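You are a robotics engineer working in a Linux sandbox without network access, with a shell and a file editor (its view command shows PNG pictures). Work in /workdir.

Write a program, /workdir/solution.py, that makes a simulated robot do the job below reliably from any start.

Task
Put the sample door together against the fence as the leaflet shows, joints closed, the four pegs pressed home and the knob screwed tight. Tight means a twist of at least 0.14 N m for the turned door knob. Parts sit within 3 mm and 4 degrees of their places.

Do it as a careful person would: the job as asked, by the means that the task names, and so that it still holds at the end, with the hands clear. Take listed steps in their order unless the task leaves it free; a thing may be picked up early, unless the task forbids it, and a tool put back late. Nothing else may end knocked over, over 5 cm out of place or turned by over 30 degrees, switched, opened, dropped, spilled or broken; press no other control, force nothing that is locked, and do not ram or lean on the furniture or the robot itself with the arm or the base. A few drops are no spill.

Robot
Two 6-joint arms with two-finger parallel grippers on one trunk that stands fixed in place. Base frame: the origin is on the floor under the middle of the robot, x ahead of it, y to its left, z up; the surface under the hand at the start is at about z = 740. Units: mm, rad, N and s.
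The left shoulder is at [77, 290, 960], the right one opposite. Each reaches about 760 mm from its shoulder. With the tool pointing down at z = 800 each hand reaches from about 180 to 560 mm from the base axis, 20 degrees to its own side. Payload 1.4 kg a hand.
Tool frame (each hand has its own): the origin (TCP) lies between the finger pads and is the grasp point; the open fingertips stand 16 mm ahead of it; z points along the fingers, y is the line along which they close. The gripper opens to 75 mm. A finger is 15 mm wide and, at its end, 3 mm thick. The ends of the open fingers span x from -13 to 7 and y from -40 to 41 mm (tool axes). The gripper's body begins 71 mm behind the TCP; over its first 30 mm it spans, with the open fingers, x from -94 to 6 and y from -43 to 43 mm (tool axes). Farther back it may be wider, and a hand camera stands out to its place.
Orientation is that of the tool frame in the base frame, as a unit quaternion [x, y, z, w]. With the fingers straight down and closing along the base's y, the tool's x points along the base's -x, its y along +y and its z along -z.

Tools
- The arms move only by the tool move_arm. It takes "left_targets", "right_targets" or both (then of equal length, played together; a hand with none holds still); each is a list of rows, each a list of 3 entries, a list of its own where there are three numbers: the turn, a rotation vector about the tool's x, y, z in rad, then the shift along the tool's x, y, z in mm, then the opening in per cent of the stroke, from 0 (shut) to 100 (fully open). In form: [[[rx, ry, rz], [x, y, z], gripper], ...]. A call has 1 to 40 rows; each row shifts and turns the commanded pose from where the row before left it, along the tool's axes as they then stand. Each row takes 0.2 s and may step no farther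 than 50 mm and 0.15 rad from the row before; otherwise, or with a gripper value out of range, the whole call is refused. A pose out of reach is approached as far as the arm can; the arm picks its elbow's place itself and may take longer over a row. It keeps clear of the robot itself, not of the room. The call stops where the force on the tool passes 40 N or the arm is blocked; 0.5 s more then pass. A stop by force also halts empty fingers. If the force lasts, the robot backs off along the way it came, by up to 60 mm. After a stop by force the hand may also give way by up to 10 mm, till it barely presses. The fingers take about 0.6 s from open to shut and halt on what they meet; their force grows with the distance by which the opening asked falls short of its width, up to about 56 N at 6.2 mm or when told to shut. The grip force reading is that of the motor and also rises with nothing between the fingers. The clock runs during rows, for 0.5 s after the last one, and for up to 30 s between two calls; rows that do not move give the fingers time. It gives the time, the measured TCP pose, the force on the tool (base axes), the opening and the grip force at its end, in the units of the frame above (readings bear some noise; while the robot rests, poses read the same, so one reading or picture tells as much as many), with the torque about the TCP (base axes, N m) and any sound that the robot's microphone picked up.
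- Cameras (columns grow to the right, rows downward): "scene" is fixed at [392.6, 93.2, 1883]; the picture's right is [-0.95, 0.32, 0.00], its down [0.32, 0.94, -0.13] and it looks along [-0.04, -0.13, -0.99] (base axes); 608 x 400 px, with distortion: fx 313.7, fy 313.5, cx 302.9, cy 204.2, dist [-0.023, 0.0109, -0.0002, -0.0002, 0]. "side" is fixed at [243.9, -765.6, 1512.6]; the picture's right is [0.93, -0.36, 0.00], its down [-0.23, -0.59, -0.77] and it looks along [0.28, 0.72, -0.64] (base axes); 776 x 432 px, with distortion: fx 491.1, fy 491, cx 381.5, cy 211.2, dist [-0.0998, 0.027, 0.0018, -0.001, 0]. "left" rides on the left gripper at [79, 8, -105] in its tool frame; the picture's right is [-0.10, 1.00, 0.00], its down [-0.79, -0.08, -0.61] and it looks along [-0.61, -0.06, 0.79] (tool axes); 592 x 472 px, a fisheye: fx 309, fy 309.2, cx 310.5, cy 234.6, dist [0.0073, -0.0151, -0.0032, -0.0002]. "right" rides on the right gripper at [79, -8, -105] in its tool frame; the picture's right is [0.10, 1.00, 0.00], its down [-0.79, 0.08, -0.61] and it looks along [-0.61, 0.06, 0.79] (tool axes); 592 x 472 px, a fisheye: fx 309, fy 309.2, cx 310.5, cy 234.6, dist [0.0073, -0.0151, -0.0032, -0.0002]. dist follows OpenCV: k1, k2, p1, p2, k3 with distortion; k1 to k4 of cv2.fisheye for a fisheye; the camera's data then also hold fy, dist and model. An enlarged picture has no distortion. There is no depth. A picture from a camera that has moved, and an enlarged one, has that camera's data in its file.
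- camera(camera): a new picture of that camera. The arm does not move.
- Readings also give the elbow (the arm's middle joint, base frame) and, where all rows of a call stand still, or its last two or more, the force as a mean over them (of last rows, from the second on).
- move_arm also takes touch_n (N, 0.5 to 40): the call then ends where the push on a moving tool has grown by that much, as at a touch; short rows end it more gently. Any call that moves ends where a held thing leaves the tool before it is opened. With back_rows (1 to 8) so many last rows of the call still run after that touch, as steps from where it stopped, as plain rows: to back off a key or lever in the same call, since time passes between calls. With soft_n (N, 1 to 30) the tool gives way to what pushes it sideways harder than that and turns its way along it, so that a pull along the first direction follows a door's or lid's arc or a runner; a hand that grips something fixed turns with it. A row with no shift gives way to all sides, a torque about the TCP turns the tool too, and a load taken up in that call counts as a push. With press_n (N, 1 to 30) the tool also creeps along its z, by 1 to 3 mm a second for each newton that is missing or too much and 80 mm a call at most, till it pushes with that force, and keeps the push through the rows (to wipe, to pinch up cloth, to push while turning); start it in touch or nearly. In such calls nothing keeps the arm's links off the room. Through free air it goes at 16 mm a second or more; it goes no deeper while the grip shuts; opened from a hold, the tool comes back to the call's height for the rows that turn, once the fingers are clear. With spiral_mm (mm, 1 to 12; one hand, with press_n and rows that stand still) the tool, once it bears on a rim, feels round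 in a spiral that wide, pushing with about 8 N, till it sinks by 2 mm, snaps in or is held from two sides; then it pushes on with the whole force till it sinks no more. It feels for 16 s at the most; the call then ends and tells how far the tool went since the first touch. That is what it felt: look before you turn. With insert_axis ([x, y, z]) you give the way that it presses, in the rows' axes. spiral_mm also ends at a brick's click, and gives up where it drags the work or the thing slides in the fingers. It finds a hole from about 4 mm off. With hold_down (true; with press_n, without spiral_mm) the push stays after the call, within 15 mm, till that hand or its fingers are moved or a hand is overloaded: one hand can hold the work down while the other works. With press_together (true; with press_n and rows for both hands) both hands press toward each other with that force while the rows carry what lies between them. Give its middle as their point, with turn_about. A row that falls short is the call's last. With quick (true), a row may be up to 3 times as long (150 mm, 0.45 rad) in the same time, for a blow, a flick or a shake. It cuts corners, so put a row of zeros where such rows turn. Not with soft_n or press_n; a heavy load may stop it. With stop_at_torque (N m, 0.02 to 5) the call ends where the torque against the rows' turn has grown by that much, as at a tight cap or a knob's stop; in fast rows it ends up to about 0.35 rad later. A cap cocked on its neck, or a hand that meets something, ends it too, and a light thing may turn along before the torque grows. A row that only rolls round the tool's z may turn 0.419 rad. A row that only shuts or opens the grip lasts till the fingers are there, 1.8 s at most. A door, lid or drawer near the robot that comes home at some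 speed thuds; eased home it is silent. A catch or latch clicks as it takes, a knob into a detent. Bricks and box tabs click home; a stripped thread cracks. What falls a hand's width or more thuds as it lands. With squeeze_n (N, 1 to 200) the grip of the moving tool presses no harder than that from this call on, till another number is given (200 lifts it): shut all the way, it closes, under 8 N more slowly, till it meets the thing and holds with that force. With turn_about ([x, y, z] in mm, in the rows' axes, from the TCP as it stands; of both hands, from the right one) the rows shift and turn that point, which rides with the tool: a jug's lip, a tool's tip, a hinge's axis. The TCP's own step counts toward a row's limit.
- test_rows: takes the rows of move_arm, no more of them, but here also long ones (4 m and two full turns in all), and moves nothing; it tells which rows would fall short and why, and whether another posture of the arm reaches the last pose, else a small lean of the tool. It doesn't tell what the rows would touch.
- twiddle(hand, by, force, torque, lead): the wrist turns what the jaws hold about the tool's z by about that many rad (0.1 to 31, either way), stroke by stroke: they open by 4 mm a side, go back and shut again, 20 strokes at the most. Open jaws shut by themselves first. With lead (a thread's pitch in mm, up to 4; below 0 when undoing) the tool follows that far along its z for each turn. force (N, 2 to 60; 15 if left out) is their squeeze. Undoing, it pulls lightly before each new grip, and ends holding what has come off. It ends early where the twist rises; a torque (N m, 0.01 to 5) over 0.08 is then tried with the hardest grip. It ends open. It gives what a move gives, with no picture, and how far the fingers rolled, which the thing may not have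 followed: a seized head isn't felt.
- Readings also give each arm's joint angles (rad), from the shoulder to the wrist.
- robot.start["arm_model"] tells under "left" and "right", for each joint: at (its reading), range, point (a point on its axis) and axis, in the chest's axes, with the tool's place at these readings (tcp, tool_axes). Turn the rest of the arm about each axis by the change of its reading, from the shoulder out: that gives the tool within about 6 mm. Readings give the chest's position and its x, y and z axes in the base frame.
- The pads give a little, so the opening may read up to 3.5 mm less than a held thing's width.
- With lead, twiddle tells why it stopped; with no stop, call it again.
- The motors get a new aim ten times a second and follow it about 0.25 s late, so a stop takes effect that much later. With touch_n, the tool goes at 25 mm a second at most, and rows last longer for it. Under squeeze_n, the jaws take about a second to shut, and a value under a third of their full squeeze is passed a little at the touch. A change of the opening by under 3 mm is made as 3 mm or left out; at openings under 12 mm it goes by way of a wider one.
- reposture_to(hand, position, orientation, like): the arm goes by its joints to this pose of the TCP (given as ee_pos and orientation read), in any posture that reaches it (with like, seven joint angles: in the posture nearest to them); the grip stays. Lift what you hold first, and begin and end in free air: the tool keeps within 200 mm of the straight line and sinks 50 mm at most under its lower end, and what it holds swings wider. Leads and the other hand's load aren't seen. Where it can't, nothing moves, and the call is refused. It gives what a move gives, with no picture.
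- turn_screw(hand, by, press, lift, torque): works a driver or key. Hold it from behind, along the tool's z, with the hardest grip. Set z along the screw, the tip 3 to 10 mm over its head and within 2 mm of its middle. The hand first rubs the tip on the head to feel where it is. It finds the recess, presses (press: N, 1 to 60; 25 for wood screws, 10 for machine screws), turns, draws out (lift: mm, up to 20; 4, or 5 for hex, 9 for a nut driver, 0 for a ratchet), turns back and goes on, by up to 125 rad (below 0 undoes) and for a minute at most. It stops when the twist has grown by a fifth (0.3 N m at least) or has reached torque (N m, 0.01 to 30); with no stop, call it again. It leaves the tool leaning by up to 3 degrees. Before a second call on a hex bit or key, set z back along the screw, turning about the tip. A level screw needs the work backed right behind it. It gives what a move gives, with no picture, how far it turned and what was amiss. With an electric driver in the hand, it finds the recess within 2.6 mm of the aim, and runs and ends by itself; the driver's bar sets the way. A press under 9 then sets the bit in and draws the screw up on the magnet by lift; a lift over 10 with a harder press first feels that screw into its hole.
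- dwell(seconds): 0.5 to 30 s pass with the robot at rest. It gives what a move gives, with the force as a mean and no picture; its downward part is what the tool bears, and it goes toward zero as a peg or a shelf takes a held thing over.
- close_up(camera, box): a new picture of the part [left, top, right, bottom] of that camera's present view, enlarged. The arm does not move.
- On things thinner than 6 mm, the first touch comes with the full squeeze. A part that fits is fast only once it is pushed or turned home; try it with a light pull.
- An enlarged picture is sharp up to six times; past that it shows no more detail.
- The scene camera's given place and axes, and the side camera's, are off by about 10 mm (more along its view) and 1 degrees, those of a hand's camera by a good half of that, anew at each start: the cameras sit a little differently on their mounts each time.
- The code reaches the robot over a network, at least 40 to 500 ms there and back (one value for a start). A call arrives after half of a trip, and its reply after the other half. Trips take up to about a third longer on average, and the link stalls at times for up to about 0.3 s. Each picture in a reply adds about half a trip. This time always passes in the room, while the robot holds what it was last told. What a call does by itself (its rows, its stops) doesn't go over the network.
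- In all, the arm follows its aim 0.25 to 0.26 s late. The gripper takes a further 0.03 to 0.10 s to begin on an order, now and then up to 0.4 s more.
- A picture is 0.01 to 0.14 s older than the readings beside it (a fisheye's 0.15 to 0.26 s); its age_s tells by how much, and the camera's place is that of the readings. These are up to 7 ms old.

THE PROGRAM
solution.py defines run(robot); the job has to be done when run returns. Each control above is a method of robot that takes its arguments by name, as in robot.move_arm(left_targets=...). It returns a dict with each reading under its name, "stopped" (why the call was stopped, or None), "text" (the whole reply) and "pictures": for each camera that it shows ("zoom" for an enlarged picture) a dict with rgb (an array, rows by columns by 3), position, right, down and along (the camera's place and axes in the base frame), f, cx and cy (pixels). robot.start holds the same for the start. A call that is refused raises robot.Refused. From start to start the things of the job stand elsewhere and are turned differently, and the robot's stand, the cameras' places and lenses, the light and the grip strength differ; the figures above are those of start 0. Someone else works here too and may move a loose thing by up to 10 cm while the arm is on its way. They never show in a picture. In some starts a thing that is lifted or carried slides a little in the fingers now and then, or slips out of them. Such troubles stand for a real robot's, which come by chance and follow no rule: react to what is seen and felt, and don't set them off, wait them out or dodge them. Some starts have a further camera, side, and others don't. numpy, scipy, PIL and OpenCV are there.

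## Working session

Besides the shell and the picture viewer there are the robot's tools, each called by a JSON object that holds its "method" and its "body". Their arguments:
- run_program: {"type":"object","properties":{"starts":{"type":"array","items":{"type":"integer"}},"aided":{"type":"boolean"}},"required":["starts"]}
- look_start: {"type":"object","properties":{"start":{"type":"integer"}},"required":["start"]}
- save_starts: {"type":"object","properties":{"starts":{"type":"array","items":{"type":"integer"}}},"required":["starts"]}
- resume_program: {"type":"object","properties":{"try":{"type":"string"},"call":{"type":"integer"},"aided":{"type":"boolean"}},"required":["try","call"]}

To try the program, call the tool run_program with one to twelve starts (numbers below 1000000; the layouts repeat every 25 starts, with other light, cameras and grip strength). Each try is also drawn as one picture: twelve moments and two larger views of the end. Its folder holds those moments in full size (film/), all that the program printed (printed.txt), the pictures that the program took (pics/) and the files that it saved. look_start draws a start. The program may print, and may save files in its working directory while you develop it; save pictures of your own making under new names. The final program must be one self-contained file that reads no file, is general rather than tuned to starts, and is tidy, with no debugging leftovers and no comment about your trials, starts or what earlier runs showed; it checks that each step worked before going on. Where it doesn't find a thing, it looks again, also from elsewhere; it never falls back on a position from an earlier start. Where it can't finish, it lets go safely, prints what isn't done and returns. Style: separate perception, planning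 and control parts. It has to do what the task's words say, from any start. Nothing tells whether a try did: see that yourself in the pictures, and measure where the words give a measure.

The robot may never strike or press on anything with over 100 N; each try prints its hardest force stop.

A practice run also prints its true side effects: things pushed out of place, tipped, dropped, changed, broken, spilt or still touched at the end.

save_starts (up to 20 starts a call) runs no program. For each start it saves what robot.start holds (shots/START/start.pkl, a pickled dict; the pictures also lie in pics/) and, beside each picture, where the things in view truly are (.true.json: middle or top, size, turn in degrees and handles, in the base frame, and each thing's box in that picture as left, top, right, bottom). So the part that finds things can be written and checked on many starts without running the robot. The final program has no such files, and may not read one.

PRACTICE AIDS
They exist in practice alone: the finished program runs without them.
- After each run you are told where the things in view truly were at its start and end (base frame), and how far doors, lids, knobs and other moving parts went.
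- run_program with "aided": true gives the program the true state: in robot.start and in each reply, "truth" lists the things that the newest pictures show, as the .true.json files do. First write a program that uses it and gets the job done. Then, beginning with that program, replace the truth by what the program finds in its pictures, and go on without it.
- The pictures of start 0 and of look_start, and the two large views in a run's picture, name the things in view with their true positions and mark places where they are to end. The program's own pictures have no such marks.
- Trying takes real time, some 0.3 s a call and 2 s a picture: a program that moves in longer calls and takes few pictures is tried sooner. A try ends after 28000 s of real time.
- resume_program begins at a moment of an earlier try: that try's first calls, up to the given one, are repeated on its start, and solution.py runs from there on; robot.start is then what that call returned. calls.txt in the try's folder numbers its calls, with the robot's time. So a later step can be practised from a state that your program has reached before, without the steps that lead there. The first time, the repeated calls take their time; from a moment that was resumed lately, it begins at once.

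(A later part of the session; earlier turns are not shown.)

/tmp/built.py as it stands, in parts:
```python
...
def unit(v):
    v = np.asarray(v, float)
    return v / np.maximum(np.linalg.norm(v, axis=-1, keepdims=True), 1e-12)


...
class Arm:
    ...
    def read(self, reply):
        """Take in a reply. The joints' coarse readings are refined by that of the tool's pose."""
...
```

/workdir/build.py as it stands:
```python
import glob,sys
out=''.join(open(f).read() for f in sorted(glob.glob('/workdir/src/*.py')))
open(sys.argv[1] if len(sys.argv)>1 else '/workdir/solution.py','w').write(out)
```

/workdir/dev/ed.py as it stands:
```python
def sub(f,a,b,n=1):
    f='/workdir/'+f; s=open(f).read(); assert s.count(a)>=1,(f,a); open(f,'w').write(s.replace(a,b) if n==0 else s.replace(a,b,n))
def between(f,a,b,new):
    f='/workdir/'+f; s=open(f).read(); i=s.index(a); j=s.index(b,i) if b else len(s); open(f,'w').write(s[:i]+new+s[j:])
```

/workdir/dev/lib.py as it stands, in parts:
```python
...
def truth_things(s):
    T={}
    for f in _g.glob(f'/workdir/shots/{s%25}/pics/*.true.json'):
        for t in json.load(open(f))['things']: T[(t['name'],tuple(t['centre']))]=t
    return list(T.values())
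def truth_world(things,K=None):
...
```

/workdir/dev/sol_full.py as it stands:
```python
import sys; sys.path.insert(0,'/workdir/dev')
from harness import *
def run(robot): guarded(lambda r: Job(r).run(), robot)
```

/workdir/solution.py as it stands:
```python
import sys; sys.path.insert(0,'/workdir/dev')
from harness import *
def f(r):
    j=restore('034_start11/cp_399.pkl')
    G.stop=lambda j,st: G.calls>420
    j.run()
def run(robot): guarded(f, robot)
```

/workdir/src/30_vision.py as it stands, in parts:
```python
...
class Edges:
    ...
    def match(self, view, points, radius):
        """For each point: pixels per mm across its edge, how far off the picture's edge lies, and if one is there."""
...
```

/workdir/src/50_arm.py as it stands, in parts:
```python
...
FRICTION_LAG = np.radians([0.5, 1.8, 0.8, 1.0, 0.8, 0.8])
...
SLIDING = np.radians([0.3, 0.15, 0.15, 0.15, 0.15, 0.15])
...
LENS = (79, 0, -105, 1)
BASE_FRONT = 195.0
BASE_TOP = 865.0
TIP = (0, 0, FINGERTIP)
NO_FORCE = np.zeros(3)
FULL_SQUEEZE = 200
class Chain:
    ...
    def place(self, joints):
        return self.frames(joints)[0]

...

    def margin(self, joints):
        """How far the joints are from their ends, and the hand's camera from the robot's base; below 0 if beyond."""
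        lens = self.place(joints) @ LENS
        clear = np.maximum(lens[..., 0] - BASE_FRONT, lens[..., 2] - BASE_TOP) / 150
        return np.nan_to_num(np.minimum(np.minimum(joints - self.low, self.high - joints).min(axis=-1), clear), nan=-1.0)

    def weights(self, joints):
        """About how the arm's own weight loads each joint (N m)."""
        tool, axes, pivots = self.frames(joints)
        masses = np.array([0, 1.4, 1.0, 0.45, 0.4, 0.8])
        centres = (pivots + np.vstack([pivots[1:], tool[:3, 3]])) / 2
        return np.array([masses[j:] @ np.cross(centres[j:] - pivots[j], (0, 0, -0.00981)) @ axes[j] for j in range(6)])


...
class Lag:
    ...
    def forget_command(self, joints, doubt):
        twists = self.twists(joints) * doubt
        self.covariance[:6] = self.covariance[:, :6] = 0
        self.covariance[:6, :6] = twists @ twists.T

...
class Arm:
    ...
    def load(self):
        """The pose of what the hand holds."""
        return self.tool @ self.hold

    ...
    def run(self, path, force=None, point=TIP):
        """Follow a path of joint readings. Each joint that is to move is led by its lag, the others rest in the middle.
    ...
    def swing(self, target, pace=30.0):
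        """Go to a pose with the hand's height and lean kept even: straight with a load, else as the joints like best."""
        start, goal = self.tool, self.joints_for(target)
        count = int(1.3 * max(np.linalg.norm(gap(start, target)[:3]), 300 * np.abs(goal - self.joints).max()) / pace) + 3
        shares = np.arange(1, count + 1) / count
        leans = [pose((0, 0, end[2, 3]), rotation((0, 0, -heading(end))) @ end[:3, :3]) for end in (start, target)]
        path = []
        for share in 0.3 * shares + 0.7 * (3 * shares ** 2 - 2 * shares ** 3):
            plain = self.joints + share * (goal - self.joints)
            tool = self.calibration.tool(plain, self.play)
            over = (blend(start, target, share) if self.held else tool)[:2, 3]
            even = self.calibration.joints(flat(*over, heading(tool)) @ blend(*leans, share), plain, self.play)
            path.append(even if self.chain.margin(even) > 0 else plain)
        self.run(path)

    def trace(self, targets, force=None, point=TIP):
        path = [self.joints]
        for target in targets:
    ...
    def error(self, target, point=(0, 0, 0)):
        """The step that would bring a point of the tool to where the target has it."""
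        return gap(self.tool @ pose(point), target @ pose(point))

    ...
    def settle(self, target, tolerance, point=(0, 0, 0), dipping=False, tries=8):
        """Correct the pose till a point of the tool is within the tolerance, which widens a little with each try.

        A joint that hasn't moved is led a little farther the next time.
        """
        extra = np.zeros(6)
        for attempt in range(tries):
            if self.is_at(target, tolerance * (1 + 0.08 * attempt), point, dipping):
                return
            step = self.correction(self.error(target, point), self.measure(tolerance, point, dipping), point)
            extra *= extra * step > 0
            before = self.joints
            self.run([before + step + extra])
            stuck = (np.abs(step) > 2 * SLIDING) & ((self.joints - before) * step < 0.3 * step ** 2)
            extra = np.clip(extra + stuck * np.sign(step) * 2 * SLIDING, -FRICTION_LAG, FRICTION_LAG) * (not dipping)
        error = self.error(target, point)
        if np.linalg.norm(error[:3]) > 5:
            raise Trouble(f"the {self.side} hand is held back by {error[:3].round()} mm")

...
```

View /workdir/runs/036_start11/film.png

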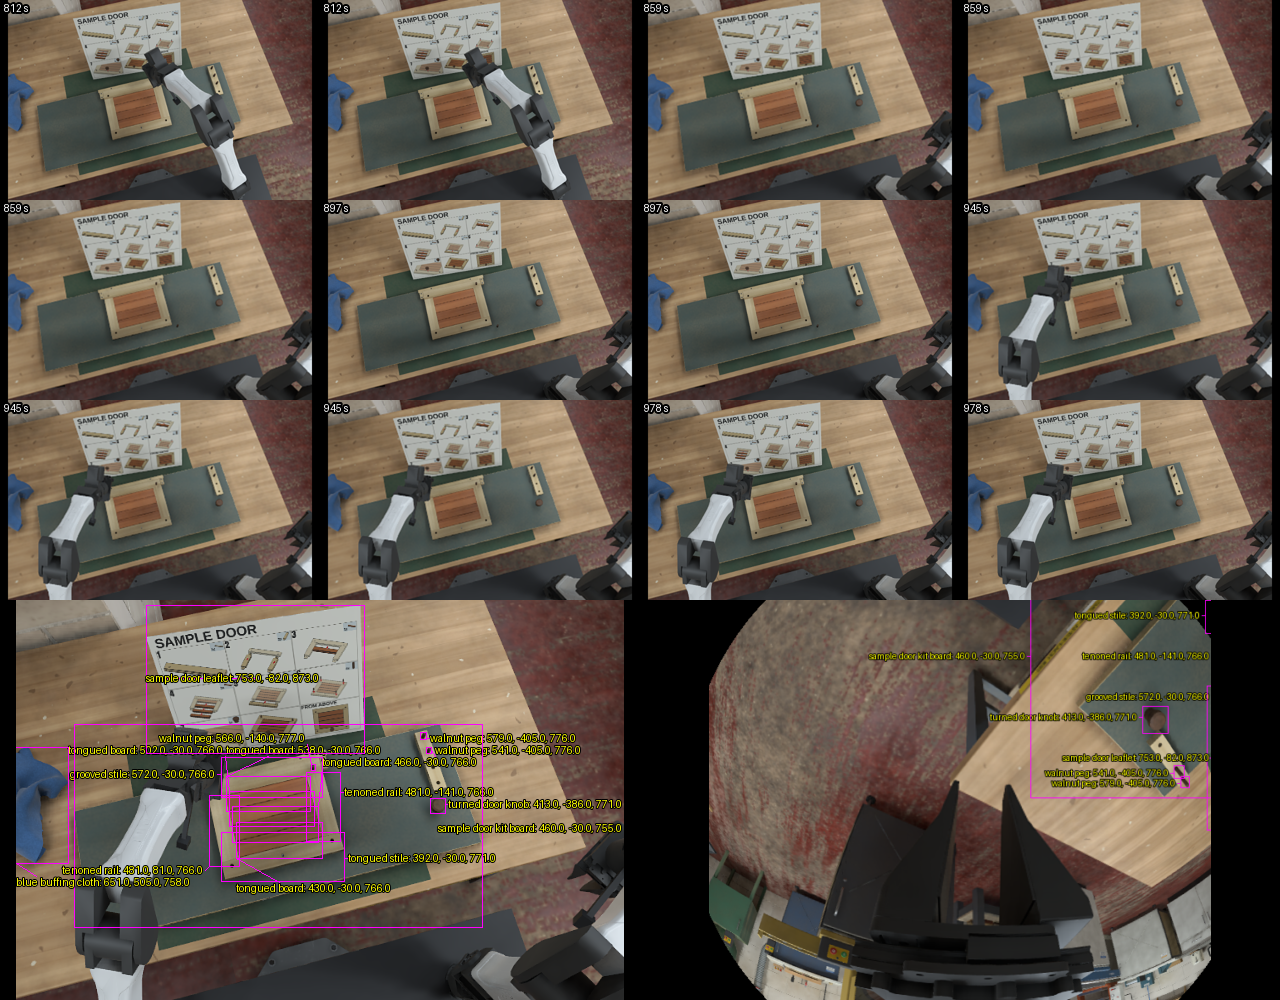

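```bash
cd /workdir; cat > /tmp/a.py <<'E'
import sys; sys.path.insert(0,'/workdir/dev')
from lib import *
import re,glob
rows=[]
for d in glob.glob('runs/03[14]_*')+glob.glob('runs/025_*'):
    s=int(d.split('start')[1]); K=truth_world(truth_things(s))[0]; side=None
    for l in open(d+'/log.txt'):
        m=re.match(r'\[(\d+)\] (swing|line) ([lr] )?\(([^)]*)\) err \(([^)]*)\)',l)
        if not m: continue
        if m[3]: side=m[3][0]
        if ' f(' in l or side is None: continue
        p=np.array(m[4].split(),float); e=np.array(m[5].split(),float); sg=1 if side=='l' else -1
        a=K[:2,3]+p[:2]-(60,300*sg); b=-sg*np.degrees(np.arctan2(a[1],a[0]))
        if p[2]>45 and p[2]<200: rows.append((b,np.linalg.norm(a),e[:2]@unit(a),e[2],sg))
R=np.array(rows)
for lo in range(-30,75,5):
    for sg in (1,-1):
        k=(R[:,0]>=lo)&(R[:,0]<lo+5)&(R[:,4]==sg)
        if k.sum(): print(lo,'LR'[sg<0],k.sum(),'radial mean %.1f max %.1f  r %.0f..%.0f'%(R[k,2].mean(),R[k,2].max(),R[k,1].min(),R[k,1].max()),end=' | ')
    print()
print(R[R[:,0]>50][np.argsort(R[R[:,0]>50][:,0])].round(1))
E
python3 /tmp/a.py | cut -c1-150 | tail -75; python3 - <<'E'
import pickle
s=pickle.load(open('/workdir/shots/11/start.pkl','rb')); print(s['arm_model']['left']['range'])
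E
```

```text
40 L 57 radial mean 0.1 max 3.7  r 403..564 | 40 R 86 radial mean 1.4 max 17.4  r 374..533 | 
45 L 52 radial mean 0.2 max 3.6  r 384..583 | 45 R 39 radial mean -0.2 max 5.0  r 368..502 | 
50 L 36 radial mean 1.4 max 12.8  r 416..596 | 50 R 13 radial mean 0.0 max 2.8  r 406..539 | 
55 L 18 radial mean 3.3 max 14.1  r 475..588 | 55 R 1 radial mean -1.6 max -1.6  r 507..507 | 



[[ 50.4 525.7   2.2  -2.5   1. ]
 [ 50.7 410.2   2.8  -0.4  -1. ]
 [ 50.8 411.2  -2.   -0.6  -1. ]
 [ 50.8 490.2  -0.2  -2.7   1. ]
 [ 50.9 490.2  -0.6  -2.1   1. ]
 [ 50.9 410.9   0.5  -1.5  -1. ]
 [ 50.9 488.3  -1.1  -3.5   1. ]
 [ 51.  484.6  -0.8   0.5  -1. ]
 [ 51.2 461.5  -1.1   1.5  -1. ]
 [ 51.6 418.   -1.4  -3.5   1. ]
 [ 51.7 417.5  -0.1  -1.    1. ]
 [ 51.7 419.3  -0.2   5.3   1. ]
 [ 51.7 418.9  -2.2  -3.9   1. ]
 [ 51.8 419.5   0.7  -1.5   1. ]
 [ 51.9 416.4  -0.4   0.2   1. ]
 [ 51.9 421.1  -0.2  -1.8   1. ]
 [ 51.9 420.8   0.2   0.2   1. ]
 [ 51.9 540.6  -1.4   0.2   1. ]
 [ 51.9 418.9  -3.3  -4.4   1. ]
 [ 51.9 418.9  -1.3  -2.4   1. ]
 [ 51.9 421.9   5.7  14.    1. ]
 [ 52.  420.2   1.3   8.7   1. ]
 [ 52.  535.9   0.8  -0.6  -1. ]
 [ 52.  539.2   0.7  -1.9   1. ]
 [ 52.  536.4   2.8   2.9  -1. ]
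 [ 52.  495.7  -0.4  -0.8   1. ]
 [ 52.  539.4  -1.2   0.9   1. ]
 [ 52.1 539.9  -0.1  -1.2   1. ]
 [ 52.1 538.2  -0.   -0.4  -1. ]
 [ 52.2 539.5  -1.1   0.5  -1. ]
 [ 52.2 406.1  -0.5  -1.3  -1. ]
 [ 52.4 596.5   0.3   2.7   1. ]
 [ 52.4 595.6   2.7   0.6   1. ]
 [ 52.5 596.3   0.9   1.4   1. ]
 [ 52.5 440.9  -1.   -2.   -1. ]
 [ 53.9 534.7  -1.7  -1.6  -1. ]
 [ 53.9 543.7   1.1   3.5   1. ]
 [ 53.9 543.3   1.1  -4.4   1. ]
 [ 54.7 468.3   1.3  -1.7  -1. ]
 [ 54.9 576.5   6.9   1.4   1. ]
 [ 54.9 576.4   2.1   3.9   1. ]
 [ 54.9 576.6  11.4   5.1   1. ]
 [ 54.9 574.2   2.    2.8   1. ]
 [ 54.9 576.8   3.4  -3.1   1. ]
 [ 54.9 576.8   8.4   4.8   1. ]
 [ 54.9 577.   -1.6  -5.1   1. ]
 [ 54.9 576.8  12.8   8.6   1. ]
 [ 55.  530.4  -4.   -3.5   1. ]
 [ 55.  571.    5.1   2.5   1. ]
 [ 55.2 474.9   0.6  -1.2   1. ]
 [ 55.4 570.   10.4  10.5   1. ]
 [ 55.5 559.6   1.8  -0.3   1. ]
 [ 56.6 586.6   0.9   5.3   1. ]
 [ 56.7 587.6  -0.4   7.    1. ]
 [ 56.7 587.4   0.8   4.4   1. ]
 [ 56.7 587.3  -1.9   1.9   1. ]
 [ 57.8 506.7  -1.6  -1.6  -1. ]
 [ 58.  555.5   3.2  -2.7   1. ]
 [ 58.  555.    6.3   0.5   1. ]
 [ 58.1 555.5   5.   -4.    1. ]
 [ 58.1 555.5  14.1   4.3   1. ]
 [ 58.1 549.7   4.9   1.8   1. ]
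 [ 58.1 554.5   4.7   3.4   1. ]
 [ 58.2 542.4   5.9   3.5   1. ]
 [ 58.4 517.4   0.8   0.    1. ]
 [ 58.4 519.9   1.6  -1.1   1. ]
 [ 58.5 520.5   0.6   3.4   1. ]
 [ 58.5 520.7  -0.5  -0.4   1. ]]
[[-2.58309, 3.01942], [-1.53589, 2.05949], [0.0, 0.0], [0.03491, 3.05433], [-1.53589, 1.53589], [0.03491, 3.10669], [-2.05949, 2.05949]]
```

```bash
cd /workdir; python3 - <<'E'
import sys; sys.path.insert(0,'dev')
from ed import *
between('src/50_arm.py','''    def margin(self, joints):''','''    def weights(''','''    def margin(self, joints):
        """How far the joints are from their ends, and the hand from where the robot won't let it go; below 0 if beyond.

        The hand's camera is kept off the robot's base, and the hand off the other arm's side.
        """
        tool = self.place(joints)
        lens = tool @ LENS
        clear = np.minimum(np.maximum(lens[..., 0] - BASE_FRONT, lens[..., 2] - BASE_TOP),
                           CROSSING + np.sign(self.pivots[0, 1]) * tool[..., 1, 3]) / 150
        return np.nan_to_num(np.minimum(np.minimum(joints - self.low, self.high - joints).min(axis=-1), clear), nan=-1.0)

''')
sub('src/50_arm.py','''BASE_TOP = 865.0
''','''BASE_TOP = 865.0
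CROSSING = 160.0
''')
sub('src/50_arm.py','''            path.append(even if self.chain.margin(even) > 0 else plain)
        self.run(path)
''','''            path.append(even if self.chain.margin(even) > 0 else plain)
        self.run(path)
        if np.linalg.norm(self.error(target)[:3]) > 8:
            self.lag.forget_command(self.joints, 2 * FRICTION_LAG)
''')
sub('src/50_arm.py','''            extra = np.clip(extra + stuck * np.sign(step) * 2 * SLIDING, -FRICTION_LAG, FRICTION_LAG) * (not dipping)
''','''            most = FRICTION_LAG * (0.5 if dipping else 1)
            extra = np.clip(extra + stuck * np.sign(step) * 2 * SLIDING, -most, most)
''')
E
(python3 dev/plan_test.py $(seq 0 12) > /tmp/p1.txt 2>&1 &) ; python3 dev/plan_test.py $(seq 13 24) > /tmp/p2.txt 2>&1; sleep 20; cat /tmp/p1.txt /tmp/p2.txt | sed -E 's/ p[lr][0-9]+[lr]?//g' | cut -c1-260
```

```text
0 (460 20)  R:r10 R:r20S(-60 30 90)l10 B:l0 B:l0 B:l0 B:l0 sqr20l20 T:r10 P:r28 P:r11S(-120 -120 0)l20 P:r11 P:r20 K:r11 sweep (220 220) 8s
1 (460 20)  R:r10 R:r10S(-120 -30 90)l10 B:l0 B:l0 B:l0 B:l0S(-120 210 0)l10 sqr20l20 T:r10 P:r28 P:r11S(-120 -120 0)l20 P:r11 P:r20 K:r11 sweep (220 220) 9s
2 (510 -30)  R:r20 R:r20S(-80 30 90)l20 B:l10 B:l10 B:l10 B:Dl40r0>l10 sqr27l27 T:r10 P:r35 P:r20S(-120 -60 0)l35 P:r28 P:r35 K:r11 sweep (220 220) 8s
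3 (510 20)  R:r20 R:r20S(-100 30 90)l10 B:l0 B:l0 B:l0 B:Dl40r0>l0 sqr27l27 T:r10 P:r35 P:r20S(-120 -90 0)l35 P:r28 P:r28 K:r11 sweep (220 220) 8s
4 (510 20)  ? R:r20 R:r20S(-120 -30 90)l10 B:l10 B:l10 B:l0 B:Dl40r0>l0 sqr27l27 T:r10 P:r35 P:r20S(-120 -90 0)l35 P:r28 P:r28 K:r11 sweep (220 220) 9s
5 (460 -130)  R:r10 R:r30 B:l20 B:l20 B:l20 B:l30 sqr20l20 T:r0 P:r20 P:r35 P:r20 P:r28 K:r11 sweep (0 220) 1s
6 (460 -30)  C:l10S(-120 270 0) R:r10 R:r10S(-80 30 90)l10 B:l10 B:l10 B:l10 B:l10 sqr20r20 T:r0 P:r28 P:r11S(-120 -60 0)l28 P:r11 P:r20 K:r11 sweep (220 220) 9s
7 (510 -80)  R:r20 R:r10S(-80 30 90)l20 B:l20 B:l20 B:l20 B:Dl40r0>l20 sqr27l27 T:r0 P:r28 P:r20S(-120 -30 0)l35 P:r28 P:r35 K:r11 sweep (0 220) 9s
8 (510 -80)  C:r19S(-120 0 0) C:l20S(-120 270 0) R:r20 R:r10S(-80 30 90)l20 B:l20 B:l20 B:l20 B:Dl40r0>l20 sqr27l27 T:r0 P:r28 P:r20S(-120 -30 0)l35 P:r28 P:r35 K:r11 sweep (0 220) 13s
9 (510 -30)  ? R:r20 R:r20S(-80 30 90)l20 B:l10 B:l10 B:l10 B:Dl40r0>l10 sqr27l27 T:r0 P:r35 P:r20S(-120 -60 0)l35 P:r28 P:r35 K:r11 sweep (220 220) 9s
10 (510 -30)  R:r20 R:r20S(-80 30 90)l20 B:l10 B:l10 B:l10 B:Dl40r0>l10 sqr27l27 T:r0 P:r35 P:r20S(-120 -60 0)l35 P:r28 P:r35 K:r11 sweep (220 220) 10s
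11 (460 -30)  R:r10 R:r10S(-80 30 90)l10 B:l10 B:l10 B:l10 B:l10 sqr20l20 T:r0 P:r28 P:r11S(-120 -60 0)l28 P:r11 P:r20 K:r11 sweep (220 220) 8s
12 (510 70)  R:r20 R:r20S(-120 -60 90)l10 B:l40S(-120 120 180)l0 B:l0 B:l0 B:Dl40r0>l0 sqr27l27 T:r18S(-120 -270 0)r20 P:r35 P:r20S(-20 -150 0)l28 P:r20 P:r28S(-120 -60 0)l11 K:r11S(-120 -90 0)l11 sweep (220 0) 19s
13 (460 20)  R:r10 R:r20S(-60 30 90)l10 B:l0 B:l0 B:l0 B:l17S(-120 300 0)l0 sqr20l20 T:r0 P:r28 P:r11S(-120 -120 0)l20 P:r11 P:r20 K:r11 sweep (220 220) 10s
14 (510 -30)  C:l0S(-120 270 180) R:r20 R:r20S(-80 30 90)l20 B:l10 B:l10 B:l10 B:Dl40r0>l10 sqr27l27 T:r0 P:r35 P:r20S(-120 -60 0)l35 P:r28 P:r35 K:r11 sweep (220 220) 9s
15 (510 20)  C:l0r4S(-120 270 0) R:r20 R:r20S(-100 30 90)l10 B:l10 B:l10 B:l0 B:Dl40r0>l0 sqr27l27 T:r10 P:r35 P:r20S(-120 -90 0)l35 P:r28 P:r28 K:r11 sweep (220 220) 9s
16 (460 -30)  R:r10 R:r30 B:l10 B:l10 B:l10 B:l10 sqr20l20 T:r10 P:r28 P:r11S(-120 -60 0)l28 P:r11 P:r20 K:r11 sweep (220 220) 5s
17 (510 -80)  R:r20 R:r10S(-80 30 90)l20 B:l20 B:l20 B:l20 B:Dl40r0>l20 sqr27l27 T:r0 P:r28 P:r20S(-120 -30 0)l35 P:r28 P:r35 K:r11 sweep (0 220) 8s
18 (510 20)  R:r20 R:r20S(-100 30 90)l10 B:l10 B:l10 B:l0 B:Dl40r0>l0 sqr27l27 T:r10 P:r35 P:r20S(-120 -90 0)l35 P:r28 P:r28 K:r11 sweep (220 220) 9s
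19 (510 -30)  R:r20S(-100 -120 -90)r0 R:r20S(-80 30 90)l20 B:l10 B:l10 B:l10 B:Dl40r0>l10 sqr27l27 T:r0 P:r35 P:r20S(-120 -60 0)l35 P:r28 P:r35 K:r11 sweep (220 220) 12s
20 (460 -30)  R:r10 R:r10S(-80 30 90)l10 B:l10 B:l10 B:l10 B:l10 sqr20l20 T:r0 P:r28 P:r11S(-120 -60 0)l28 P:r11 P:r20 K:r11 sweep (220 220) 7s
21 (510 -80)  R:r20 R:r10S(-80 30 90)l20 B:l20 B:l20 B:l20 B:Dl40r0>l20 sqr27l27 T:r0 P:r28 P:r20S(-120 -30 0)l35 P:r28 P:r35 K:r11 sweep (0 220) 9s
22 (510 20)  R:r20 R:r20S(-100 30 90)l10 B:l0 B:l10 B:l0 B:Dl40r0>l0 sqr27l27 T:r10 P:r35 P:r20S(-120 -90 0)l35 P:r28 P:r28 K:r11 sweep (220 220) 9s
23 (460 70)  R:r10 R:r20S(-120 -30 90)l10 B:l0 B:l0 B:l0 B:l0 sqr20l20 T:r10 P:r28 P:r11S(-40 -150 0)l20 P:r11 P:r20S(-120 -30 0)l0 K:r11 sweep (220 220) 10s
24 (510 -80)  R:r20 R:r10S(-80 30 90)l20 B:l20 B:l20 B:l20 B:Dl40r0>l20 sqr27l27 T:r0 P:r28 P:r20S(-120 -30 0)l35 P:r28 P:r35 K:r11 sweep (0 220) 9s
```

```bash
cd /workdir; cp dev/sol_full.py solution.py; python3 build.py /tmp/built.py && python3 -c "import ast;ast.parse(open('/tmp/built.py').read())"
```

```text
(no output)
```

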